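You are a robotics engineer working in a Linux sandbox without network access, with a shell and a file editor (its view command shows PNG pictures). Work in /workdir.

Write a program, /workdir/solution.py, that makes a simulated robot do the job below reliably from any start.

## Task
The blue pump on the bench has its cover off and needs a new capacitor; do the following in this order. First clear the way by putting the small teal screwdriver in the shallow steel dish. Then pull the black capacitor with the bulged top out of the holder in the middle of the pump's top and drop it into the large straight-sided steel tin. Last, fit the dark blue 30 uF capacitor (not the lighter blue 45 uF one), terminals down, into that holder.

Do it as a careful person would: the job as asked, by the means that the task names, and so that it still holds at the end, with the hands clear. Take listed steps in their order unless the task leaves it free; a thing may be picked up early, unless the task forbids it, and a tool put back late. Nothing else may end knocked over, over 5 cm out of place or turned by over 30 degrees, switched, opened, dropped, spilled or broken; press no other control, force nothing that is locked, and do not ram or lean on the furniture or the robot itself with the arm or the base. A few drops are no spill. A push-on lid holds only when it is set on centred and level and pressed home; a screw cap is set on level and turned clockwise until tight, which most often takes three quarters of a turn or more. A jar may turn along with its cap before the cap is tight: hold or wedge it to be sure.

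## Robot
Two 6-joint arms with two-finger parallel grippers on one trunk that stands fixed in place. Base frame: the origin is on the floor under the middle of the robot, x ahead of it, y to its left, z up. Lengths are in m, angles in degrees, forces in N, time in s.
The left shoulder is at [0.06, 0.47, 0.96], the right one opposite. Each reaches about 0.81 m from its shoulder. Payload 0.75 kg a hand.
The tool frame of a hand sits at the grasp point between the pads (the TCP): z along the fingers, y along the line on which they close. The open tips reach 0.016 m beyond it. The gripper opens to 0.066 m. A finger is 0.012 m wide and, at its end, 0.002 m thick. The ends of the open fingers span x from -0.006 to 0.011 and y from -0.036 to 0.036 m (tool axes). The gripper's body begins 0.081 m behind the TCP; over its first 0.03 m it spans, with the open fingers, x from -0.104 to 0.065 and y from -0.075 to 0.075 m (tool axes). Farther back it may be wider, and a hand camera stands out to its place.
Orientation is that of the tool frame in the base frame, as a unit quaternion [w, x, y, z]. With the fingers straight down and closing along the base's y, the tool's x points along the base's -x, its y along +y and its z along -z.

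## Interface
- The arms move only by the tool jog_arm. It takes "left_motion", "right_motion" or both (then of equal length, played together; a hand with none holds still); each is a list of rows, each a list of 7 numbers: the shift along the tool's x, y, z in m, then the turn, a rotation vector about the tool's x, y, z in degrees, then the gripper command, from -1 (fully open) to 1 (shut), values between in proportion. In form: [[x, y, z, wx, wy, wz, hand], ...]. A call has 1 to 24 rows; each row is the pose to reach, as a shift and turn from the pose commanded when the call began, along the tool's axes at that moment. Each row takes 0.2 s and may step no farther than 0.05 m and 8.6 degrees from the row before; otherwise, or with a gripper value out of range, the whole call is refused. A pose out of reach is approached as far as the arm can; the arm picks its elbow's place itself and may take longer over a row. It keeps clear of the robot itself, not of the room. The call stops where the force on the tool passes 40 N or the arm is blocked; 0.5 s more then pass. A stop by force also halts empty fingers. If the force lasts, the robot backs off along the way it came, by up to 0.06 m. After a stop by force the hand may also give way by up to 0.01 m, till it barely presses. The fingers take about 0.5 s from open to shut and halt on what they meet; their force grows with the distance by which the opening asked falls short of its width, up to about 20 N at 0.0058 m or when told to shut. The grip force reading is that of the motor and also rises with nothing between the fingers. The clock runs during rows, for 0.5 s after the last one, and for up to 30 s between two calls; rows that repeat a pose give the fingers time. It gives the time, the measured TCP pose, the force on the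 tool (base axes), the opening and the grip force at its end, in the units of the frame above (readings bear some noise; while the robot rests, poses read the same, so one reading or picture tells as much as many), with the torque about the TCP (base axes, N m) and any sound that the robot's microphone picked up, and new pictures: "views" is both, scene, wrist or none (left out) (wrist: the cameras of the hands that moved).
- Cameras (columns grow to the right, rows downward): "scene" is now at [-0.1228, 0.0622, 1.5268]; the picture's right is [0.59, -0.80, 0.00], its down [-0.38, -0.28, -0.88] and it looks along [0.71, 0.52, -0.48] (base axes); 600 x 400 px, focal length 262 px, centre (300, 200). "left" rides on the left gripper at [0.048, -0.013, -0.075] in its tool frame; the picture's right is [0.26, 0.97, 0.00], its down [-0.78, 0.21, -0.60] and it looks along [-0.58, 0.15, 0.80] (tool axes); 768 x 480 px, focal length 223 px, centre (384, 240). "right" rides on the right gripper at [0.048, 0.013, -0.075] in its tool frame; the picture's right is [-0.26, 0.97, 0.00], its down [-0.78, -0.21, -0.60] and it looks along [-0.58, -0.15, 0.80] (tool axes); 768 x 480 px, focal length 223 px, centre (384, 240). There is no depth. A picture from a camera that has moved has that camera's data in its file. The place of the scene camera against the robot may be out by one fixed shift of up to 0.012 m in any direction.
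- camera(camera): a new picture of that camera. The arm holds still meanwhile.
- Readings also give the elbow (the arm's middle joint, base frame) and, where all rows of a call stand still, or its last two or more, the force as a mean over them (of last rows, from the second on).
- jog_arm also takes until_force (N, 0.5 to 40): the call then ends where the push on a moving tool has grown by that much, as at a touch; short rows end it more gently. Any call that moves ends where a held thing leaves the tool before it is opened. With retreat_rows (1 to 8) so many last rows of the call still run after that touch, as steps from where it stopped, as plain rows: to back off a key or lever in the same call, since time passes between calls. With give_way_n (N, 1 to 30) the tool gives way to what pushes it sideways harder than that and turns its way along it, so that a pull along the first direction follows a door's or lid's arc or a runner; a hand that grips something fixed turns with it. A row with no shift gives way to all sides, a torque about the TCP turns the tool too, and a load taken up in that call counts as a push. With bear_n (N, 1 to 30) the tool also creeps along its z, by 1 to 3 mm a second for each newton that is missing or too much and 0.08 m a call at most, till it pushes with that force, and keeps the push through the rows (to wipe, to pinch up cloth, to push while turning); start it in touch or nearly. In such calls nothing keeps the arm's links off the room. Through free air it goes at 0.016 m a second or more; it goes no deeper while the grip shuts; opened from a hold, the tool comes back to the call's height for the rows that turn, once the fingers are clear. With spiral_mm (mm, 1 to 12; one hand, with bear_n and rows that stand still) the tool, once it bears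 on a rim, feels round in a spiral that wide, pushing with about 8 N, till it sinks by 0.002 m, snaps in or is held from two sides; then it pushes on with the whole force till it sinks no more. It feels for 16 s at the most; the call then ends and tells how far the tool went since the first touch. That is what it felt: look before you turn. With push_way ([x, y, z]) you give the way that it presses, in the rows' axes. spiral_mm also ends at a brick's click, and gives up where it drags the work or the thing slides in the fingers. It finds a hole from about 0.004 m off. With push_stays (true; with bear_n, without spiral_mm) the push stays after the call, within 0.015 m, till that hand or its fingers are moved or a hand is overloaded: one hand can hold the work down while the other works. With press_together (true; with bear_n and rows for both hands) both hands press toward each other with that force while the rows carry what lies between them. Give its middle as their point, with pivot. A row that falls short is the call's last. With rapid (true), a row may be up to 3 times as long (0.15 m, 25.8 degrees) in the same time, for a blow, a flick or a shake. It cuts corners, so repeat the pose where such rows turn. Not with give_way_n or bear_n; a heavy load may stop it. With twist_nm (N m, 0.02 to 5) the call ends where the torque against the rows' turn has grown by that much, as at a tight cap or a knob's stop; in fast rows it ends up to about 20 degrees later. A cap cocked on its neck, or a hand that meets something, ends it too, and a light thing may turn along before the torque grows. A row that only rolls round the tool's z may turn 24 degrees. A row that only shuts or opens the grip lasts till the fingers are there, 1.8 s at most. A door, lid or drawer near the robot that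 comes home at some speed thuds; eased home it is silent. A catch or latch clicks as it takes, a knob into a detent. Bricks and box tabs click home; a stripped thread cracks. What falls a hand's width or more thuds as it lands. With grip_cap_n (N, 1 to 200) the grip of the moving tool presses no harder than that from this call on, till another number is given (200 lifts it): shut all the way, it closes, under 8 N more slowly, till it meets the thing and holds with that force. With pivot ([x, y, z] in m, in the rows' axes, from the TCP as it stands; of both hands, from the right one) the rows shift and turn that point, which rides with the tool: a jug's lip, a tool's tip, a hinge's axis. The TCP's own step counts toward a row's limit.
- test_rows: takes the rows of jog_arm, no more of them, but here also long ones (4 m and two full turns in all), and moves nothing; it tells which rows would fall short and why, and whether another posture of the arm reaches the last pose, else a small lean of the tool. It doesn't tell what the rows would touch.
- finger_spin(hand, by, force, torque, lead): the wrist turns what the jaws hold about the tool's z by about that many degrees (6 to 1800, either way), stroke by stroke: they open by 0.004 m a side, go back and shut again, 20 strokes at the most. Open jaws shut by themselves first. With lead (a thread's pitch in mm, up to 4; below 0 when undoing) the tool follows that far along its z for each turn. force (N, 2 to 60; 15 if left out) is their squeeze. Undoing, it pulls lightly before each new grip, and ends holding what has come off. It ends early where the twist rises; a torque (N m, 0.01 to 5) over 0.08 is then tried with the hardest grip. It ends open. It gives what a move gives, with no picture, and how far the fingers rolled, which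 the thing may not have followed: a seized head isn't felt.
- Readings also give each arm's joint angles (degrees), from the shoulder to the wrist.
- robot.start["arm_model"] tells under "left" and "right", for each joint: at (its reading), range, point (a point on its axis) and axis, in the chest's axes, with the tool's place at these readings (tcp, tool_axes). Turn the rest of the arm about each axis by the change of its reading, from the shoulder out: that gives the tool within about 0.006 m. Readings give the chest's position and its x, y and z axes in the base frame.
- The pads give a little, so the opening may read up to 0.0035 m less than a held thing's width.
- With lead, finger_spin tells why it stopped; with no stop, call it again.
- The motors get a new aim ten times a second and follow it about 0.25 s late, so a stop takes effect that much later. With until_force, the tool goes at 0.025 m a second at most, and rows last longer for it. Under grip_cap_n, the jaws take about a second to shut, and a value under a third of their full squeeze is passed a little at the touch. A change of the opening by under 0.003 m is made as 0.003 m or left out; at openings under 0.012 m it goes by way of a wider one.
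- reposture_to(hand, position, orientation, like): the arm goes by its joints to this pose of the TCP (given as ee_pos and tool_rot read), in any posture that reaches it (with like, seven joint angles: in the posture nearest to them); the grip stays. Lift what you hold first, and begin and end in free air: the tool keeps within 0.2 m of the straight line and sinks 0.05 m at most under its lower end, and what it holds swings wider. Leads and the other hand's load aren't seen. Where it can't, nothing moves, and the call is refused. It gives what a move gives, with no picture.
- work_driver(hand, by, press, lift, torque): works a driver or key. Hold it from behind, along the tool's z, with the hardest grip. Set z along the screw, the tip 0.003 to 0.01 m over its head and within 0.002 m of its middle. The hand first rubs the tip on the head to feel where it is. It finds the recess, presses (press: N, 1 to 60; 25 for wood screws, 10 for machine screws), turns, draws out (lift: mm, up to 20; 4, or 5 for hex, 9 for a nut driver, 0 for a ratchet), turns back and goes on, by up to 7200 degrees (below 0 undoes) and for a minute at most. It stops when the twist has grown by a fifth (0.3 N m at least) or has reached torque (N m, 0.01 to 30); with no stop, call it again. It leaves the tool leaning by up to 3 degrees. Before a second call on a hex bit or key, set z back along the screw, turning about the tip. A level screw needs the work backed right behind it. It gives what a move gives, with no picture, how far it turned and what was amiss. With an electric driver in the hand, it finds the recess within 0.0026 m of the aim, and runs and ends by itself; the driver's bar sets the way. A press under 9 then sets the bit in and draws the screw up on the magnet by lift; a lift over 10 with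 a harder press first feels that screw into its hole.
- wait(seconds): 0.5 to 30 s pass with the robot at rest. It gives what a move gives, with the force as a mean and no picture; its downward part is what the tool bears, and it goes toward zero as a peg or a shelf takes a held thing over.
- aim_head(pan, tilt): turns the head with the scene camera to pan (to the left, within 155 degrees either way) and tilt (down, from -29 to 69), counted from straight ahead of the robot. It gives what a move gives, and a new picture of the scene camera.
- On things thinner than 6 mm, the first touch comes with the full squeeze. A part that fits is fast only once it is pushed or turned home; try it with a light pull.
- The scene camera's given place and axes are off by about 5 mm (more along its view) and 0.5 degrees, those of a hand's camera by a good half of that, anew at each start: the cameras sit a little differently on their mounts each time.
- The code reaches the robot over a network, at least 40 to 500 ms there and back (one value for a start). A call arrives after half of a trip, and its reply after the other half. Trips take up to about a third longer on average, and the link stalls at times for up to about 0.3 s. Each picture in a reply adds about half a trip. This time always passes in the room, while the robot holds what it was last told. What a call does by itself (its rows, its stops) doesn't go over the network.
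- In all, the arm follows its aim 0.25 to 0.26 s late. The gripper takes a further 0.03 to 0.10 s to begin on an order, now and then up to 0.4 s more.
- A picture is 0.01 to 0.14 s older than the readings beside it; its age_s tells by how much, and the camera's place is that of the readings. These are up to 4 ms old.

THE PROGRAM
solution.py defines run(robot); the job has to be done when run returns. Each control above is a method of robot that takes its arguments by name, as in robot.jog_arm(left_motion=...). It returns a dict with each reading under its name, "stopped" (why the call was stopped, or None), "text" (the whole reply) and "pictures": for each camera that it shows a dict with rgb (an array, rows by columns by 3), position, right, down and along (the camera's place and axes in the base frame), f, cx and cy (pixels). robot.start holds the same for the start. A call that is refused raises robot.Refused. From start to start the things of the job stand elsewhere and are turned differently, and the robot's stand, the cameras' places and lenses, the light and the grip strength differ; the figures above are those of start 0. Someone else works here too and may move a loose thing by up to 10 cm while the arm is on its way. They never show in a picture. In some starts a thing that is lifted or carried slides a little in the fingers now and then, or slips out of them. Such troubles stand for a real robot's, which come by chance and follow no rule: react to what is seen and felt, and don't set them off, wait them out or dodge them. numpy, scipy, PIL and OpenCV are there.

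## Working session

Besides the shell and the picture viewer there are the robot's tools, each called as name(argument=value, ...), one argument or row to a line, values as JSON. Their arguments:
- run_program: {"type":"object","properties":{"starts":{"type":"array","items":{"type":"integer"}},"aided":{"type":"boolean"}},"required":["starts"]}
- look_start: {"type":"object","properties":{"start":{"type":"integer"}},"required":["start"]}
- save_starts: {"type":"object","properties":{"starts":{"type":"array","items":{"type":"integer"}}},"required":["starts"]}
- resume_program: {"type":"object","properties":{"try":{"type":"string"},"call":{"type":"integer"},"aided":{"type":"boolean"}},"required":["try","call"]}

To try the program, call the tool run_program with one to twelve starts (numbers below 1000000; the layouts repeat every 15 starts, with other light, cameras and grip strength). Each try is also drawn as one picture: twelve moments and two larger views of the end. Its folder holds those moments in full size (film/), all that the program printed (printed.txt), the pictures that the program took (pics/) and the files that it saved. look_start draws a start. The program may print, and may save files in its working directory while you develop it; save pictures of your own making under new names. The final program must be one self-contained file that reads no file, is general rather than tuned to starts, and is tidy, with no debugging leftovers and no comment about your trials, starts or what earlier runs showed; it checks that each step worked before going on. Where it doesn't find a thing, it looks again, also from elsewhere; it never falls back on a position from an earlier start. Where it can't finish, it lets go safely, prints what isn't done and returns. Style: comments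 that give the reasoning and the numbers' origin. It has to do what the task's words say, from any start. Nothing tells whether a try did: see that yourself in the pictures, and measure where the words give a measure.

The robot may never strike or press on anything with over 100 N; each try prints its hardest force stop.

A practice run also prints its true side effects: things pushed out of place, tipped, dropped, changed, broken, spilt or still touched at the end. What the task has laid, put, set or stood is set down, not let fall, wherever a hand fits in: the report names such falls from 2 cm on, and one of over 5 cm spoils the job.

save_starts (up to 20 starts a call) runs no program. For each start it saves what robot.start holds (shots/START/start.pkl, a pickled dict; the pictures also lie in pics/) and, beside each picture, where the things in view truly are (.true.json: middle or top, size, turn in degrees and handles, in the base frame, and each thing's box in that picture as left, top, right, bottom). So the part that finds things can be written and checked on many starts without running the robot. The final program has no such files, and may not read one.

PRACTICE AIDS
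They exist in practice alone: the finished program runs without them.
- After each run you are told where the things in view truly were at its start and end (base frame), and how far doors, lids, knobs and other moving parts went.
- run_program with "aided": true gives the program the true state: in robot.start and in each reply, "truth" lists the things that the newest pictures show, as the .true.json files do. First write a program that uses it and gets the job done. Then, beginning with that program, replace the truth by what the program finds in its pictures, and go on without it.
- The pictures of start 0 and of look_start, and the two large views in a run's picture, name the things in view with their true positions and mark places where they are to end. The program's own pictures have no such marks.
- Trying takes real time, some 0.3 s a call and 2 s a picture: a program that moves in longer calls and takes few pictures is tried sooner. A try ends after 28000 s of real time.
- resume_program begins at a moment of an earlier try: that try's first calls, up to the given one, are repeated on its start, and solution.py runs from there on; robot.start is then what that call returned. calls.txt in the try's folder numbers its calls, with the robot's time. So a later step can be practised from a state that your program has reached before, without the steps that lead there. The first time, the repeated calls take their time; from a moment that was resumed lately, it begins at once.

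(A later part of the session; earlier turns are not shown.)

```bash
cd /workdir && cat parts/00_head.py parts/10_geom.py parts/20_arm.py parts/30_plan.py
```

```text
"""Clear the top of the blue pump, and swap its bulged capacitor for the 30 uF one.

The head camera finds the pump, the dish, the tin and the new capacitor roughly. As the hands lie
millimetres and degrees from where they are read, every grasp and every delivery is then measured
again in the picture of the hand that does it. Lengths are in metres and angles in radians.
"""
from contextlib import suppress
from copy import copy
from dataclasses import dataclass, field, replace
from functools import cache
from itertools import product

import cv2
import numpy as np
from scipy.ndimage import map_coordinates, uniform_filter1d
from scipy.sparse.csgraph import dijkstra
from scipy.spatial.transform import Rotation

DEG = np.pi / 180
UP = np.array([0.0, 0.0, 1.0])

# Sizes of the things, and heights above the floor as they stand on the bench. They were measured
# by fitting circles to close pictures. No place or heading is assumed.
BENCH = 0.780
# The deck is the pump's brown top. A dark flange runs round it, a white ring round its holder.
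DECK, DECK_R, FLANGE_R = 1.093, 0.0653, 0.0775
RING_R, HOLDER_DEPTH = 0.0231, 0.044
STUD_XY, STUD_R, STUD_RISE, LUG_R = 0.060, 0.004, 0.022, 0.016
PIPE_AT, PIPE_R, PIPE_TOP = 0.125, 0.026, 1.045
# Where the red lead lies on the deck, counted from the pump's back.
LEAD_AT = 115 * DEG
DISH_R, DISH_TOP, DISH_FLOOR_R, DISH_FLOOR = 0.075, 0.822, 0.0625, 0.792
TIN_R, TIN_TOP, TIN_FLOOR = 0.060, 0.870, 0.785
# Radii, and heights from the middle. A capacitor's sleeve begins 6.5 mm above the ends of its terminals.
HANDLE = ((0.0068, -0.0245), (0.0068, 0.0245))
SLEEVE = ((0.020, -0.0347), (0.020, 0.0412), (0.0175, 0.0437))
BULGED = ((0.020, -0.034), (0.020, 0.039), (0.018, 0.0435), (0.013, 0.047), (0.007, 0.049))


# ---------------------------------------------------------------- geometry

def unit(v):
    return v / np.linalg.norm(v, axis=-1, keepdims=True)


def turn(rotvec):
    return Rotation.from_rotvec(rotvec).as_matrix()


def turn_of(matrix):
    return Rotation.from_matrix(matrix).as_rotvec()


def about(angle, i, j):
    """The rotation that turns axis i toward axis j; one for each of the angles."""
    R = np.zeros(np.shape(angle) + (3, 3)) + np.eye(3)
    R[..., i, i] = R[..., j, j] = np.cos(angle)
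    R[..., j, i], R[..., i, j] = np.sin(angle), -np.sin(angle)
    return R


def about_y(angle):
    return about(angle, 2, 0)


def about_z(angle):
    return about(angle, 0, 1)


def aim(yaw, pitch):
    """Tool axes for fingers that point along yaw and dip by pitch, with the camera on top."""
    return about_z(yaw) @ about_y(np.pi / 2 + pitch) @ about_z(np.pi)


def tilt_to(axis, start=UP):
    """The shortest rotation that takes `start` to `axis`."""
    normal = np.cross(start, axis)
    return turn(normal / max(np.linalg.norm(normal), 1e-9) * np.arctan2(np.linalg.norm(normal), start @ axis))


def level(angle):
    return np.stack([np.cos(angle), np.sin(angle), np.zeros_like(angle)], -1)


def bearing(v):
    return np.arctan2(v[..., 1], v[..., 0])


def at_height(p, z):
    return np.array([p[0], p[1], z])


def beads(a, b, radius, count):
    """Spheres (x, y, z, r) strung from a to b."""
    return np.insert(np.linspace(a, b, count, axis=-2), 3, radius, -1)


def placed(spheres, p, R):
    """Spheres given in the frame (p, R), in the base frame."""
    return np.insert(p[..., None, :] + spheres[:, :3] @ R.swapaxes(-1, -2), 3, spheres[:, 3], -1)


def apart(a, b):
    """Distance as seen from above."""
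    return np.linalg.norm((a - b)[..., :2], axis=-1)


# ---------------------------------------------------------------- the arms

FULL_OPENING = 0.066


class Trouble(Exception):
    """A step did not go as planned; the job looks again and decides anew. A `grave` one, a
    collision or a whole search in vain, is only put up with twice."""

    def __init__(self, what, grave=False):
        super().__init__(what)
        self.grave = grave


class Arm:
    """Kinematics, shape and motion of one arm. A posture q is six joint angles in radians."""

    # Half the width of each joint's friction band: a command that turns round has to cross it
    # before the joint follows. Measured by stepping each joint to and fro, and set a little
    # low, as falling short is mended by the next small step while overshooting is not.
    PLAY = np.array([0.13, 0.92, 0.43, 0.12, 0.20, 0.08]) * DEG
    # How far each joint may truly stand from its reading, as fitted to pictures from many postures.
    OFFSETS = np.array([0.5, 0.5, 1.0, 3.0, 1.5, 2.5]) * DEG
    JOINTS = [0, 1, 3, 4, 5, 6]
    # All joints but the last roll at rest: straight ahead, with the hand well above the pump's top.
    REST = np.array([0, -20, 90, 0, 70]) * DEG

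    def __init__(self, robot, side):
        self.robot, self.side = robot, side
        model = robot.start["arm_model"][side]
        points = np.array(model["point"])
        self.shoulder = points[1] + robot.start["chest position"]
        self.upper = np.linalg.norm(points[3] - points[1])
        self.fore = np.linalg.norm(points[5] - points[3])
        self.wrist = np.linalg.norm(model["tcp"] - points[5])
        # The elbow sits 0.06 m ahead of the 0.3 m upper arm's line.
        self.crank = np.arctan2(0.06, 0.3)
        roll = np.sign(model["axis"][0][2])
        self.signs = np.array([roll, 1, 1, roll, 1, roll])
        # Elbow and wrist always keep some bend: straight, they would not follow a planned path.
        self.limits = (np.array(model["range"])[self.JOINTS] + [3, -3]) * DEG
        self.limits[[2, 4], 0] = self.crank + 12 * DEG, 10 * DEG
        # The state of the calibration, and how unsure it is: the joints' offsets, the pump's place.
        self.offsets, self.landmark = np.zeros(6), np.zeros(2)
        self.doubt = np.diag(np.r_[self.OFFSETS, 1, 1] ** 2)
        self.play = np.zeros(6)
        self.opening = FULL_OPENING
        self.read(robot.start)
        # The camera's place in tool axes; what each of its pictures tells of that, and of its colour cast.
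        self.eye = (robot.start["pictures"][side]["position"] - self.read_p) @ self.read_R
        self.eyes, self.casts = [], []

    def read(self, reply):
        w, x, y, z = reply[self.side + "_tool_rot"]
        self.width = reply[self.side + "_gripper_width"]
        self.shut = self.width < 0.0015
        self.q = np.array(reply[self.side + "_joint angles"])[self.JOINTS] * self.signs * DEG
        self.read_p = np.array(reply[self.side + "_ee_pos"])
        self.read_R = Rotation.from_quat([x, y, z, w]).as_matrix()
        # The pose reading is finer than the joint readings, except near a straight wrist.
        finer = self.postures(self.read_p, self.read_R) + self.offsets
        if np.abs(finer - self.q).max() < 2 * DEG:
            self.q = finer
        self.p, self.R = self.pose(self.q)

    def calibrate(self, at, axis, height, noise):
        """A step of a Kalman filter for the joints' offsets. An upright thing at a known height
        was seen `at` a place and with an `axis` in tool axes. `noise` is how far its place may be
        from the pump's, and how unsure its height and its tilt are."""
        def miss(state):
            p, R = self.frames(self.q + state[:6])[2:]
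            return np.r_[p + R @ at - [*state[6:], height], (R @ axis)[:2]]

        state = np.r_[self.offsets, self.landmark]
        slopes = np.array([miss(state + step) - miss(state) for step in 1e-5 * np.eye(8)]).T / 1e-5
        # Play and sag change the offsets a little all the time. Seen 3 cm off, the pump has moved.
        moved = noise[0] < 0.03 < np.linalg.norm(miss(state)[:2])
        self.doubt += np.diag(np.r_[0.07 * self.OFFSETS, moved, moved] ** 2)
        spread = slopes @ self.doubt @ slopes.T + np.diag(np.repeat(noise, (2, 1, 2)) ** 2)
        gain = self.doubt @ slopes.T @ np.linalg.inv(spread)
        self.offsets, self.landmark = np.split(state - gain @ miss(state), [6])
        self.doubt -= gain @ slopes @ self.doubt
        self.p, self.R = self.pose(self.q)

    # -- kinematics

    def frames(self, q):
        """Elbow, wrist, TCP and tool axes, as they would be read."""
        q = np.moveaxis(q, -1, 0)
        base = about_z(q[0])
        elbow = self.shoulder + (base @ about_y(q[1] + self.crank))[..., 2] * self.upper
        fore = base @ about_y(q[1] + q[2])
        wrist = elbow + fore[..., 2] * self.fore
        R = fore @ about_z(q[3]) @ about_y(q[4]) @ about_z(q[5])
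        return elbow, wrist, wrist + R[..., 2] * self.wrist, R

    def pose(self, q):
        """TCP and tool axes, as they truly are."""
        return self.frames(q + self.offsets)[2:]

    def postures(self, p, R):
        """The elbow-up posture for each of the poses; NaN where one is out of reach."""
        w = p - R[..., 2] * self.wrist - self.shoulder
        d = np.clip(np.linalg.norm(w, axis=-1), 0.05, self.upper + self.fore - 1e-6)
        lean = np.arctan2(np.hypot(w[..., 0], w[..., 1]), w[..., 2])
        unequal = self.upper ** 2 - self.fore ** 2
        upper = lean - np.arccos((d * d + unequal) / (2 * self.upper * d)) - self.crank
        fore = lean + np.arccos((d * d - unequal) / (2 * self.fore * d))
        M = about_y(-fore) @ about_z(-bearing(w)) @ R
        q = np.stack([bearing(w), upper, fore - upper, bearing(M[..., 2]),
                      np.arccos(np.clip(M[..., 2, 2], -1, 1)), np.arctan2(M[..., 2, 1], -M[..., 2, 0])], -1)
        q -= self.offsets
        return np.where(((q > self.limits[:, 0]) & (q < self.limits[:, 1])).all(-1, keepdims=True), q, np.nan)

    def solve(self, p, R):
        q = self.postures(p, R)
        return None if np.isnan(q[0]) else q

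    def at_rest(self):
        return np.abs(self.q - self.rest())[:3].max() < 6 * DEG

    def rest(self):
        return np.r_[self.REST, self.q[5]]

    def strain(self, q):
        """0 in an easy posture, rising to 1 for each joint that nears a limit."""
        room = np.minimum(q - self.limits[:, 0], self.limits[:, 1] - q)
        return (np.maximum(1 - room / (np.array([10, 10, 35, 20, 25, 15]) * DEG), 0) ** 2).sum(-1)

    # -- shape

    def fingers(self, opening, count=6):
        """Spheres that cover the fingers, in tool axes (outlines taken from side views of them)."""
        parts = []
        for side in (1, -1):
            for t in np.linspace(0, 1, count):
                r = 0.003 + 0.009 * t
                y, z = side * (opening / 2 + r + 0.005 * t), 0.013 - 0.068 * t
                parts.append(beads([0.007 + 0.006 * t, y, z], [-0.019 * t, y, z], r, 2))
        return np.vstack(parts)

    def blockers(self):
        """The fingers and their knuckles, as far as they block the hand's own camera."""
        knuckles = [beads([x, y * (self.width / 2 + 0.013), z], [x + 0.002, y * (self.width / 2 + 0.033), z - 0.004], 0.009, 3)
                    for y in (1, -1) for x, z in ((0.017, -0.042), (0.018, -0.056))]
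        return placed(np.vstack([self.fingers(self.width, 9), *knuckles]) + [0, 0, 0, 0.003], self.p, self.R)

    def hand(self, opening):
        """The fingers, the camera on top, their rail, the body, and the bracket underneath."""
        cube = 0.014 * self.signs[0]
        return np.vstack([self.fingers(opening, 9),
                          beads([0.053, cube, -0.082], [0.02, cube, -0.086], 0.012, 3),
                          beads([-0.004, -opening / 2 - 0.01, -0.074], [-0.004, opening / 2 + 0.01, -0.074], 0.02, 2),
                          beads([-0.015, -0.058, -0.097], [-0.015, 0.058, -0.097], 0.018, 7),
                          beads([0.007, -0.058, -0.097], [0.007, 0.058, -0.097], 0.018, 7),
                          beads([-0.01, 0, -0.12], [-0.01, 0, -0.19], 0.036, 3),
                          beads([-0.055, 0, -0.128], [-0.082, 0, -0.12], 0.032, 2)])

    def body(self, q, shape):
        """Spheres given in tool axes, followed by those of the forearm, in the base frame."""
        elbow, wrist, p, R = self.frames(q + self.offsets)
        return np.concatenate([placed(shape, p, R), beads(elbow, wrist, 0.035, 8)], -2)

    # -- motion

    def follow(self, path, speed=0.04):
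        """Play a path of postures, with at most `speed` metres and 6 degrees a row."""
        knots, goals = [self.q] + list(path), []
        for a, b in zip(knots, knots[1:]):
            probe = [self.pose(q) for q in np.linspace(a, b, 5)]
            span = max(max(np.linalg.norm(p1 - p0) / speed, np.linalg.norm(turn_of(R1 @ R0.T)) / (6 * DEG))
                       for (p0, R0), (p1, R1) in zip(probe, probe[1:]))
            goals += list(np.linspace(a, b, int(max(4 * span, np.abs(b - a).max() / (9 * DEG))) + 2)[1:])
        for first in range(0, len(goals), 18):
            self.send(goals[first:first + 18])

    def send(self, goals, **options):
        """One call. Each joint's command leads by its friction band in the way that it turns."""
        start = previous = self.q
        p0, R0 = self.frames(start + self.play)[2:]
        grip = float(np.clip(1 - 2 * self.opening / FULL_OPENING, -1, 1))
        play, rows, last = self.play.copy(), [], np.zeros(6)
        for q in goals:
            turning = np.abs(q - previous) > 0.03 * DEG
            play[turning] = (np.sign(q - previous) * self.PLAY)[turning]
            previous = np.where(turning, q, previous)
            p, R = self.frames(q + play)[2:]
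            row = np.r_[R0.T @ (p - p0), turn_of(R0.T @ R) / DEG]
            # The interface takes 0.05 m and 8.6 degrees a row.
            parts = int(max(np.linalg.norm((row - last)[:3]) / 0.049, np.linalg.norm((row - last)[3:]) / 8.3)) + 1
            rows += [[*map(float, step), grip] for step in np.linspace(last, row, parts + 1)[1:]]
            last = row
        try:
            reply = self.robot.jog_arm(**{self.side + "_motion": rows[:24]}, **options)
        except self.robot.Refused as refusal:
            raise Trouble(f"a move was refused: {refusal}") from refusal
        self.read(reply)
        followed = (np.abs(self.q - start) > 0.25 * DEG) & (play * (self.q - start) > 0)
        self.play = np.where(followed, play, np.clip(play + goals[-1] - self.q, -self.PLAY, self.PLAY))
        if reply["stopped"]:
            self.play[:] = 0
            raise Trouble(f"the {self.side} arm was {reply['stopped']}", grave=not self.shut)

    def slide(self, p, R=None, speed=0.012):
        """Take the TCP straight to a pose near by."""
        p0, R0 = self.p, self.R
        swing = np.zeros(3) if R is None else turn_of(R @ R0.T)
        count = int(max(np.linalg.norm(p - p0) / 0.012, np.linalg.norm(swing) / (4 * DEG))) + 1
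        path = [self.solve(p0 + s * (p - p0), turn(s * swing) @ R0) for s in np.arange(1, count + 1) / count]
        if any(q is None for q in path) or np.abs(np.diff([self.q, *path], axis=0)).max() > 40 * DEG:
            raise Trouble("a pose is out of reach")
        self.follow(path, speed)

    def settle(self, p, R, within=0.0015):
        """Slide to a pose, and again until the reading is there. False if the hand twice fails to
        move: then it has met something, and each further try would only press harder."""
        stalls = 0
        for _ in range(5):
            start, gap = self.p, np.linalg.norm(self.p - p)
            if stalls == 2 or gap < within and np.linalg.norm(turn_of(R @ self.R.T)) < 1.2 * DEG:
                break
            self.slide(p, R)
            stalls += np.linalg.norm(self.p - start) < 0.25 * gap
        return stalls < 2

    def nudge(self, point, axis, goal):
        """Take a point that rides with the tool a few millimetres to `goal`, keeping `axis` about
        upright. A joint with a wide friction band lands badly when it turns round, so the others
        stand in for it: half a millimetre off counts like two degrees of lean."""
        def miss(q):
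            p, R = self.pose(q)
            return np.r_[(p + R @ point - goal) / 0.0005, (R @ axis)[:2] / (2 * DEG)]

        slopes = np.array([miss(self.q + step) - miss(self.q) for step in 1e-4 * np.eye(6)]).T / 1e-4
        weights = np.full(6, 1 / (10 * DEG))
        for _ in range(3):
            step = np.linalg.solve(slopes.T @ slopes + np.diag(weights ** 2), -slopes.T @ miss(self.q))
            weights = np.where(step * self.play < 0.5 * self.PLAY * np.abs(step), (self.PLAY / (0.45 * DEG)) ** 3 / DEG, weights)
        step = np.where(np.abs(step) > 0.15 * self.PLAY, step, 0)
        self.send([self.q + step / 2, self.q + step])

    def press(self, seconds, force):
        """Creep straight down until the hand bears on something with that force."""
        self.send([self.q] * int(seconds / 0.2), bear_n=force, push_way=[float(v) for v in -UP @ self.read_R])

    def grip(self, opening):
        self.opening = opening
        self.send([self.q] * 4)


# ---------------------------------------------------------------- keeping clear

def post(at, radius, top, foot=0.0, hollow=False):
    """An upright cylinder; a hollow one is only its wall."""
    return [at[0], at[1], radius, top, foot, float(hollow)]


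def pump_posts(deck, yaw):
    """The motor, its foot, four lugs with their studs, and the outlet with its flange."""
    posts = [post(deck, FLANGE_R, deck[2]), post(deck, 0.093, 0.90)]
    for k in range(4):
        stud = deck + level(yaw + (k + 0.5) * np.pi / 2) * STUD_XY * 2 ** 0.5
        posts += [post(stud, LUG_R, deck[2] - 0.002, deck[2] - 0.03), post(stud, STUD_R, deck[2] + STUD_RISE, deck[2])]
    pipe = deck + level(yaw + np.pi / 2) * PIPE_AT
    return posts + [post(pipe, PIPE_R, PIPE_TOP), post(pipe, 0.048, 0.94)]


def over_table(at):
    """The robot's own table, with 4 cm to spare."""
    return (at[..., 0] < 0.21) & (np.abs(at[..., 1]) < 0.67)


@dataclass
class Room:
    """What there is to keep clear of. Along the bench, `side` points left and `back` away from the
    robot. Only the stretch from `right` to `left`, and no farther back than `depth`, is taken to be
    free; elsewhere the arm stays above the tallest things there, 1.07 m at the sides and 0.95 m behind.
    The vessels reach forward to `front`, and the bench ends within 0.04 m of that."""
    posts: np.ndarray
    back: np.ndarray
    side: np.ndarray
    right: float
    left: float
    front: float
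    depth: float

    def within(self, at):
        """How far points lie inside the free stretch, along the bench."""
        return np.minimum(at @ self.side - self.right, self.left - at @ self.side)

    def on_bench(self, at, margin=0.0):
        return self.within(at) > margin and at @ self.back > self.front - 0.04 + margin

    def from_posts(self, at):
        px, py, radius, top, foot, hollow = self.posts.T
        x, y, z = np.moveaxis(at[..., None], -2, 0)
        side = np.sqrt((x - px) ** 2 + (y - py) ** 2) - radius
        side, over = np.where(hollow > 0, np.abs(side), side), np.maximum(z - top, foot - z)
        outside = np.sqrt(np.maximum(side, 0) ** 2 + np.maximum(over, 0) ** 2)
        return (outside + np.minimum(np.maximum(side, over), 0)).min(-1)

    def clearances(self, spheres):
        """The distance of each sphere from the posts, the bench, what is not known on it, and the
        robot's own table."""
        at, z = spheres[..., :3], spheres[..., 2]
        beside = np.maximum(self.within(at), self.front - 0.04 - at @ self.back)
        unknown = np.minimum(np.maximum(beside, z - 1.08), np.maximum(self.depth - at @ self.back, z - 0.96))
        return np.min([self.from_posts(at), unknown, z - np.where(over_table(at), 0.85, BENCH)], 0) - spheres[..., 3]


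# Roughly how far a radian of each joint takes the hand; the roll counts as it swings the load.
SWEEP = np.array([0.5, 0.5, 0.35, 0.1, 0.2, 0.08])


def route(arm, goal, room, shape, loaded):
    """A path of postures to `goal` that keeps 3.5 cm clear, or near its ends as much as they do.
    A load stays over the bench, so that it is not lost should it fall. The path is first sought
    by way of stations above and behind both ends, then among scattered ones."""
    def gap(q):
        return room.clearances(arm.body(q, shape)).min(-1)

    ends = np.array([arm.q, goal])
    end_gaps, end_depths = gap(ends), arm.pose(ends)[0] @ room.back
    stations = []
    for q in ends:
        p, R = arm.pose(q)
        stations.append(np.r_[q[0], arm.REST[1:3], q[3], max(q[4], 45 * DEG), q[5]])
        for up in np.array([0, 0.03, 0.06, 0.12, 0.22, 0.32])[:, None] * UP:
            stations += [arm.solve(p + up + way, R) for way in (0, -0.06 * R[:, 2], -0.13 * level(q[0]),
                                                                0.06 * room.back, -0.06 * room.side)]
    stations = np.array([q for q in stations if q is not None])
    random = np.random.default_rng(0)
    for growth, slack in ((0.15, 0.01), (0.15, 0.01), (0.1, 0.02), (0.1, 0.04), (0.05, 0.08), (0.0, 1)):
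        def free(q):
            # The margin grows with the distance from a tight end, as does the arm's straying.
            away = np.linalg.norm((q[:, None] - ends) * SWEEP, axis=-1)
            wanted = np.minimum((end_gaps + growth * away).min(1), 0.038) - 0.004
            front = np.minimum((end_depths + growth * away).min(1), room.front + 0.12) - slack if loaded else -np.inf
            return (gap(q) > wanted) & (arm.pose(q)[0] @ room.back > front)

        way = shortest_way(np.vstack([ends, stations[free(stations)]]), free)
        if way is not None:
            return way
        scatter = random.normal(size=(40, 6)) * np.array([10, 15, 15, 10, 15, 15]) * DEG
        stations = np.vstack([stations, np.clip(random.choice(stations, 40) + scatter, *arm.limits.T)])
    raise Trouble("there is no free way for the arm")


def shortest_way(nodes, free):
    """From the first posture to the second. A link is only tested once a shortest way uses it."""
    lengths = np.linalg.norm((nodes[:, None] - nodes) * SWEEP, axis=-1) + 0.02
    tested = set()
    for _ in range(800):
        distance, before = dijkstra(lengths, indices=1, return_predecessors=True)
        if np.isinf(distance[0]):
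            break
        way = [0]
        while way[-1] != 1:
            way.append(before[way[-1]])
        for a, b in zip(way, way[1:]):
            between = np.linspace(nodes[a], nodes[b], int(lengths[a, b] / 0.012) + 3)[1:-1]
            if (a, b) not in tested and not free(between).all():
                lengths[a, b] = lengths[b, a] = np.inf
                break
            tested.add((a, b))
        else:
            return nodes[way[1:]]
    return None
```

```bash
cd /workdir && cat parts/40_view.py parts/60_moves.py
```

```text
# ---------------------------------------------------------------- pictures

class View:
    """One picture with its camera, and the spheres that are known to block its sight."""

    def __init__(self, picture, blockers=(), arm=None):
        self.eye = np.array(picture["position"], float)
        self.axes = np.array([picture["right"], picture["down"], picture["along"]], float)
        self.f, self.middle = picture["f"], np.array([picture["cx"], picture["cy"]])
        self.rgb = cv2.GaussianBlur(np.asarray(picture["rgb"], np.float32), (0, 0), 0.7)
        self.arm = arm
        if arm:
            self.mount = self.axes @ arm.read_R
            self.ride()
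            # The grey fingers fill most of the lowest rows, and so give the camera's colour cast
            # away. They also mirror what is near, hence the median over its pictures.
            low = self.rgb[-70:].reshape(-1, 3)
            grey = low[low.sum(1) <= np.percentile(low.sum(1), 70)].mean(0) + 1
            arm.casts.append(grey / grey.mean())
            self.rgb /= np.median(arm.casts, 0)
        r, g, b = self.rgb.transpose(2, 0, 1)
        # Ratios to the brightness take out shading; the 30 keeps noise in dark parts small.
        total = r + g + b + 30
        self.light = np.log(total)
        self.red = (r - b) / total
        self.blue, self.dark = -self.red, -self.light
        self.teal = (g - r) / total
        # Blur would shift the edge of a ratio toward the darker side, and this one has to be exact.
        self.navy = (b - g) / total.mean()
        self.pixels = np.stack(np.meshgrid(np.arange(r.shape[1]), np.arange(r.shape[0])), -1) + 0.5
        self.clear = np.pad(np.ones((r.shape[0] - 6, r.shape[1] - 6), np.uint8), 3)
        self.hide(blockers)
        # The black sleeve shines as bright as the wood, but is known by its slate tone: (blue - green)
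        # is 0.02 of its brightness, against -0.02 on wood and tin, 0 on steel and 0.06 on paint and rag.
        tone, green = cv2.GaussianBlur(np.dstack([(b - g) / total, self.teal]), (0, 0), 1).transpose(2, 0, 1)
        glare = np.maximum(self.light - np.percentile(self.light, 75) + 0.3, 0)
        off = np.max([0.02 - tone, tone - 0.045, 2 * green - 0.064, -1.3 * green - 0.018], 0).clip(0) + 0.008 * glare
        self.slate = np.maximum(1 - off / 0.035, 0)
        self.soot = self.slate + 0.5 * self.dark

    def hide(self, spheres):
        """Leave out all that the given spheres cover."""
        rays = self.rays(self.pixels[1::2, 1::2])
        free = np.ones(rays.shape[:2], bool)
        for *centre, radius in spheres:
            offset = centre - self.eye
            free &= rays @ offset < np.sqrt(max(offset @ offset - radius ** 2, 0))
        self.clear = self.clear & cv2.resize(free.astype(np.uint8), self.clear.shape[::-1])

    def mask(self, pixels):
        """The convex hull of pixels."""
        hull = cv2.convexHull(np.clip(pixels - 0.5, -2000, 2000).astype(np.float32))
        return cv2.fillConvexPoly(np.zeros_like(self.clear), np.rint(hull * 16).astype(np.int32), 1, shift=4)

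    def behind(self, points):
        """The mask of all that lies behind the hull of points."""
        points = points[(points - self.eye) @ self.axes[2] > 0.01]
        return self.mask(self.project(points)) if len(points) else np.zeros_like(self.clear)

    def cover(self, points, hole=np.zeros((0, 3))):
        """Leave that out, save for what shows through the hole."""
        self.clear = self.clear & (1 - self.behind(points) | self.behind(hole))

    def ride(self):
        """Put a hand's camera where that hand is now taken to be."""
        self.eye, self.axes = self.arm.p + self.arm.R @ self.arm.eye, self.mount @ self.arm.R.T

    def project(self, points):
        seen = (points - self.eye) @ self.axes.T
        return seen[..., :2] / np.maximum(seen[..., 2:], 1e-4) * self.f + self.middle

    def rays(self, pixels):
        flat = (pixels - self.middle) / self.f
        return unit(np.concatenate([flat, np.ones_like(flat[..., :1])], -1) @ self.axes)

    def on_level(self, pixels, z):
        rays = self.rays(pixels)
        return self.eye + rays * (z - self.eye[2]) / np.minimum(rays[..., 2:], -0.05)

    def sample(self, image, points):
        """The image's values where points of the room appear."""
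        at = self.project(points) - 0.5
        return map_coordinates(image, [at[..., 1], at[..., 0]], order=1, mode="nearest")

    def shows(self, points):
        return self.sample(self.clear, points) > 0


@dataclass
class Pose:
    """Place of a round thing: a point on its axis, and the axis."""
    at: np.ndarray
    axis: np.ndarray
    fit: float = 0.0

    @property
    def lies(self):
        return bool(abs(self.axis[2]) < 0.7)

    @property
    def fallen(self):
        """It lies, or stands on its head."""
        return bool(self.axis[2] < 0.7)


@dataclass
class Edge:
    """Points on an outline, the outline's direction there, and what marks it in a picture:
    a step down by `contrast` on the way out, or a bright line."""
    points: np.ndarray
    tangents: np.ndarray
    inside: np.ndarray
    image: np.ndarray
    contrast: float
    line: bool = False


def across(axis, hint=(0.3, 0.5, 0.8)):
    a = unit(hint - axis * (axis @ hint))
    return a, np.cross(axis, a)


def circle(at, axis, radius, count=72):
    """Points and tangents."""
    a, b = across(axis)
    angle = np.arange(count)[:, None] * 2 * np.pi / count
    out = np.cos(angle) * a + np.sin(angle) * b
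    return at + radius * out, np.cross(axis, out)


def snap(view, pose, edges_of, reaches, sway):
    """Move a pose until its edges lie on the picture's. Each round looks `reach` pixels to both
    sides of every edge point and solves for a shift and a tilt by robust least squares; `sway`
    is the tilt (radians) that counts like one pixel of misfit. fit is the share of points met."""
    at, axis, fit = pose.at, pose.axis, 0.0
    for reach in reaches:
        rows, gaps, weights, count = [], [], [], 0
        for edge in edges_of(at, axis):
            seen = view.shows(edge.points)
            points, sight = edge.points[seen], edge.points[seen] - view.eye
            out = unit(np.cross(edge.tangents[seen], sight))
            out *= np.sign(((points - edge.inside) * out).sum(1, keepdims=True))
            pixel = np.linalg.norm(sight, axis=1, keepdims=True) / view.f
            steps = np.arange(-reach - 3, reach + 3.01, 0.5)
            profile = view.sample(edge.image, points[:, None] + (out * pixel)[:, None] * steps[:, None])
            if edge.line:
                signal = profile[:, 5:-5] - (profile[:, :-10] + profile[:, 10:]) / 2
            else:
                signal = profile[:, 3:-7] - profile[:, 7:-3]
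            best = signal[:, 1:-1].argmax(1) + 1
            low, top, high = (signal[np.arange(len(best)), best + k] for k in (-1, 0, 1))
            gaps.append(steps[best + 5] + np.clip((high - low) / (4 * (2 * top - low - high) + 1e-9), -0.25, 0.25))
            weights.append(np.clip(top / edge.contrast, 0, 1) ** 2 * (top >= np.maximum(low, high)))
            rows.append(np.c_[out, np.cross(points - at, out)] / pixel)
            count += len(points)
        if count < 12:
            return Pose(pose.at, pose.axis, 0.0)
        rows, gaps, weights = np.vstack(rows), np.concatenate(gaps), np.concatenate(weights)
        stiff = np.diag([1 / 0.02 ** 2] * 3 + [1 / sway ** 2] * 3)
        back = np.r_[pose.at - at, np.cross(axis, pose.axis)]
        step = np.zeros(6)
        for spread in np.geomspace(reach, max(reach / 6, 0.6), 6):
            w = weights / (1 + ((gaps - rows @ step) / spread) ** 2) ** 2
            step = np.linalg.solve(rows.T @ (rows * w[:, None]) + stiff, rows.T @ (w * gaps) + stiff @ back)
        fit = (weights * (np.abs(gaps - rows @ step) < 1.5)).sum() / count
        at, axis = at + step[:3], turn(step[3:]) @ axis
    return Pose(at, axis, fit)


# The corners of a finger's outline in tool axes, with y counted from its pad; fitted to pictures.
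FINGER = np.array([[0.0145, 0.0172, -0.017], [0.0088, 0, 0.016], [-0.0013, 0, 0.016], [-0.0197, 0.005, -0.035]])


def locate_camera(view, arm):
    """A hand's camera sits up to 7 mm off its given place, enough to miss the screwdriver by. The
    outlines of the open fingers tell where it is to half a millimetre. Fits that have caught
    their shading instead meet under 0.6 of the points."""
    def edges(at, _):
        for side in (1, -1):
            corners = at + (FINGER + [0, arm.width / 2, 0]) * [1, side, 1] @ arm.R.T
            for a, b, count in zip(corners, corners[1:], (16, 4, 16)):
                points = np.linspace(a, b, count + 2)[1:-1]
                yield Edge(points, np.tile(b - a, (count, 1)), corners.mean(0), view.dark, 0.25)

    if arm.width > 0.055:
        tcp = snap(view, Pose(arm.p, arm.R[:, 2]), edges, (20, 14, 8, 4, 2), 0.01 * DEG)
        if tcp.fit > 0.7:
            arm.eyes.append((view.eye - tcp.at) @ arm.R)
            arm.eye = np.median(arm.eyes, 0)


# ---------------------------------------------------------------- choosing how to hold

YAWS = np.arange(-180, 180, 6) * DEG
TILTS = (-20, -10, 0, 10, 20)
# An empty hand stops to look at these distances from where it is going. A capacitor would hide that
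# place from there, so with one it first looks from a little ABOVE where it is to sink.
FAR, NEAR, ABOVE = 0.10, 0.045, 0.025


@dataclass(eq=False)
class Grip:
    """How a thing sits in a hand: its middle and its axis in tool axes. For a `tight` grip the
    fingers come in with only 4 mm to spare on each side. `width` is what they read once shut on it."""
    arm: Arm
    at: np.ndarray
    axis: np.ndarray
    tight: bool = False
    cost: float = 0.0
    width: float = 0.0

    def __post_init__(self):
        # The hand's pitch, and the small roll, at which the thing is upright.
        self.pitch = np.arctan2(-self.axis[2], self.axis[0])
        self.roll = tilt_to(unit(self.axis * [1, 0, 1]), self.axis)

    def tcp(self, pose, R):
        """Where a hand with the axes R takes a thing. If it is askew, the pads are still centred on it."""
        return pose.at - R @ self.at - (self.at @ self.axis) * (pose.axis - R @ self.axis)


def grips_for(thing, arm):
    """The ways to take a thing. A capacitor is held 71 mm from its foot, which keeps the fingers
    over the pump's studs, and far enough out for the camera to see that foot; one that has fallen
    over may be held at its other end too. The thin handle is held by the very tips, as they meet
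    what it lies on; where its middle is hemmed in, its ends or the shaft will do."""
    grips = []
    for pitch, tight in product(np.arange(-180, 180, 4) * DEG, (False, True)):
        axis = np.array([np.cos(pitch), 0, -np.sin(pitch)])
        if thing.blade:
            holds = [(0.0, 0, 0.0127), (0.017, 1, 0.012), (-0.014, 1.2, 0.012)]
            # Wide fingers could take in a stud along with the shaft. Those that lean over the
            # handle have to take the shaft farther out.
            holds += [(0.034 + 0.018 * max(axis[2], 0), 2, 0.005)] * bool(tight and axis[2] < 0.7)
        else:
            top = 0.02 if thing.vessel and thing.pose.lies else 0.071 - thing.half
            holds = [(top, 0, 0.0385)] + [(-0.02, 0, 0.0385)] * thing.pose.fallen
        pads = [0.003, 0, 0.0115 if thing.blade else 0.009 if tight else 0.003]
        grips += [Grip(arm, pads - hold * axis, axis, tight, cost + 1.2 * tight, width) for hold, cost, width in holds]
    return grips


@dataclass(eq=False)
class Site:
    """A place where a thing is taken or put. Each row of `ways` is a yaw of the hand, a lean of
    the thing from upright, a bank of the hand to its side, a height to let go from and a cost;
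    `lift` is how far the thing has to rise straight up to come free. Beyond the `steepest` pitch
    the camera would not see the work. The goal of a step is `final`, and takes the screwdriver
    by its whole length. `found` is the pose of a thing that is to be taken. If that would roll
    aside, the fingers may wedge in by as much as it will `give`."""
    spot: np.ndarray
    ways: np.ndarray
    lift: float = 0.03
    steepest: float = 122 * DEG
    final: bool = False
    found: Pose = None
    give: float = 0.0

    def tcp(self, thing, grip, R):
        if self.found:
            return grip.tcp(self.found, R)
        axis = R @ grip.axis
        at = self.spot + thing.height(axis)[..., None] * UP
        return at - R @ grip.at - self.final * thing.blade / 2 * axis * [1, 1, 0]


def upright(leans=(0,), drops=(0.0,)):
    return np.array([(yaw, lean * DEG, 0, drop, abs(np.sin(lean * DEG)) + 20 * drop)
                     for yaw in YAWS for lean in leans for drop in drops])


def lying(headings, twists=(0,), tilts=(0,), banks=(0,), ease=30):
    """The fingers may close `twists` off square and `banks` off level, and the thing be `tilts` off
    level. A twist of `ease` costs 1."""
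    return np.array([(heading + (twist + 90 - 90 * way) * DEG, (90 * way + tilt) * DEG, bank * DEG, 0,
                      (twist / ease) ** 2 + (tilt / 20) ** 2 + (bank / 30) ** 2)
                     for heading in headings for way in (1, -1) for twist in twists for tilt in tilts for bank in banks])


def stand_off(R, distance):
    """From a hand's goal to where it waits: back along the fingers, and somewhat higher."""
    return distance * (0.35 * UP - R[..., 2])


class Move:
    """The cheapest way for a hand with a grip to be at a site: far from the joints' limits, at a
    good pitch, and if `near` is given, close to that posture. The hand does not lean far beyond
    the site, where the bench is not known to be free. Testing for room takes long, so `cost` is
    only a lower bound until `fit` has been called."""

    def __init__(self, thing, grip, site, near=None):
        arm = grip.arm
        self.grip, self.site, self.cost, self.R, self.drop = grip, site, np.inf, None, 0.0
        yaw, lean = site.ways.T[:2]
        pitch = (grip.pitch + lean) % (2 * np.pi)
        fingers = level(yaw) * np.cos(pitch)[:, None]
        beyond = np.maximum(-fingers @ level(bearing(site.spot - arm.shoulder)), 0)
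        possible = (pitch > 14 * DEG) & (pitch < site.steepest) & (beyond < 0.55)
        possible &= apart(site.spot - arm.wrist * fingers, arm.shoulder) < 0.64
        if not possible.any():
            return
        (yaw, _, bank, drop, cost), pitch = site.ways[possible].T, pitch[possible]
        R = about_z(yaw) @ about(bank, 1, 2) @ aim(0.0, pitch) @ grip.roll
        p = site.tcp(thing, grip, R)
        low, high = p + drop[:, None] * UP, p + site.lift * UP
        q = arm.postures(np.array([low, high, low + stand_off(R, NEAR), high + ABOVE * UP, low + stand_off(R, FAR)]), R)
        cost = cost + 6 * beyond[possible] + np.minimum(3 * (pitch - thing.pitch) ** 2, 1.2) + grip.cost / 2
        cost += arm.strain(q).max(0) + 0.1 * q[0, :, 3] ** 2
        if site.found and not thing.blade:
            # Fingertips that bear on the bench would not shut well.
            tips = list(product((-0.006, 0.011), np.array([-0.5, 0.5]) * (thing.opening(grip.tight) + 0.006), [0.016]))
            cost += (np.maximum(site.spot[2] + 0.003 - p[:, 2] - (R[:, 2] @ np.transpose(tips)).min(1), 0) / 0.004) ** 2
        if near is not None:
            cost += 0.4 * np.linalg.norm((q[0] - near) * SWEEP, axis=1)
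        cost[~(np.abs(q - q[0]).max((0, 2)) < 80 * DEG)] = np.inf
        self.cost = cost.min()
        self.options = [(cost[k], q[:, k], R[k], drop[k]) for k in np.argsort(cost)[:60] if np.isfinite(cost[k])]

    def fit(self, room, shape, others=None):
        """Add the cost of coming close to anything. The hand is known best near its tips, where it
        is measured against the work. They may touch what the thing rests on, so they count as 1 cm
        higher. As they shut, they must not take in any of the `others`, such as a stud."""
        def clearances(q, room=room, shape=shape):
            body = arm.body(q, shape)
            body[:, :len(shape), 2] += 0.01 * (shape[:, 2] > 0)
            return room.clearances(body)

        if np.isinf(self.cost) or self.R is not None:
            return
        arm, self.cost = self.grip.arm, np.inf
        wanted = np.r_[np.minimum(0.012 + 0.2 * np.linalg.norm(shape[:, :3], axis=1), 0.04), np.full(8, 0.04)]
        wanted = wanted + np.array([[0, 0, 0.005, 0.01, 0.01]]).T
        least = 0.002 - self.site.give * np.r_[shape[:, 2] > -0.03, np.zeros(8)]
        lowest = np.array([option[1][0] for option in self.options])
        fits = (clearances(lowest) > least).all(1)
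        if others:
            fits &= clearances(lowest, others, arm.fingers(self.grip.width)).min(1) > -0.001
        for (cost, q, R, drop), free in zip(self.options, fits):
            if cost < self.cost and free:
                gaps = clearances(q)
                cost += 3 * np.maximum(1 - gaps / wanted, 0).max() ** 2
                if (gaps > least).all() and cost < self.cost:
                    self.cost, self.R, self.drop = cost, R, drop
```

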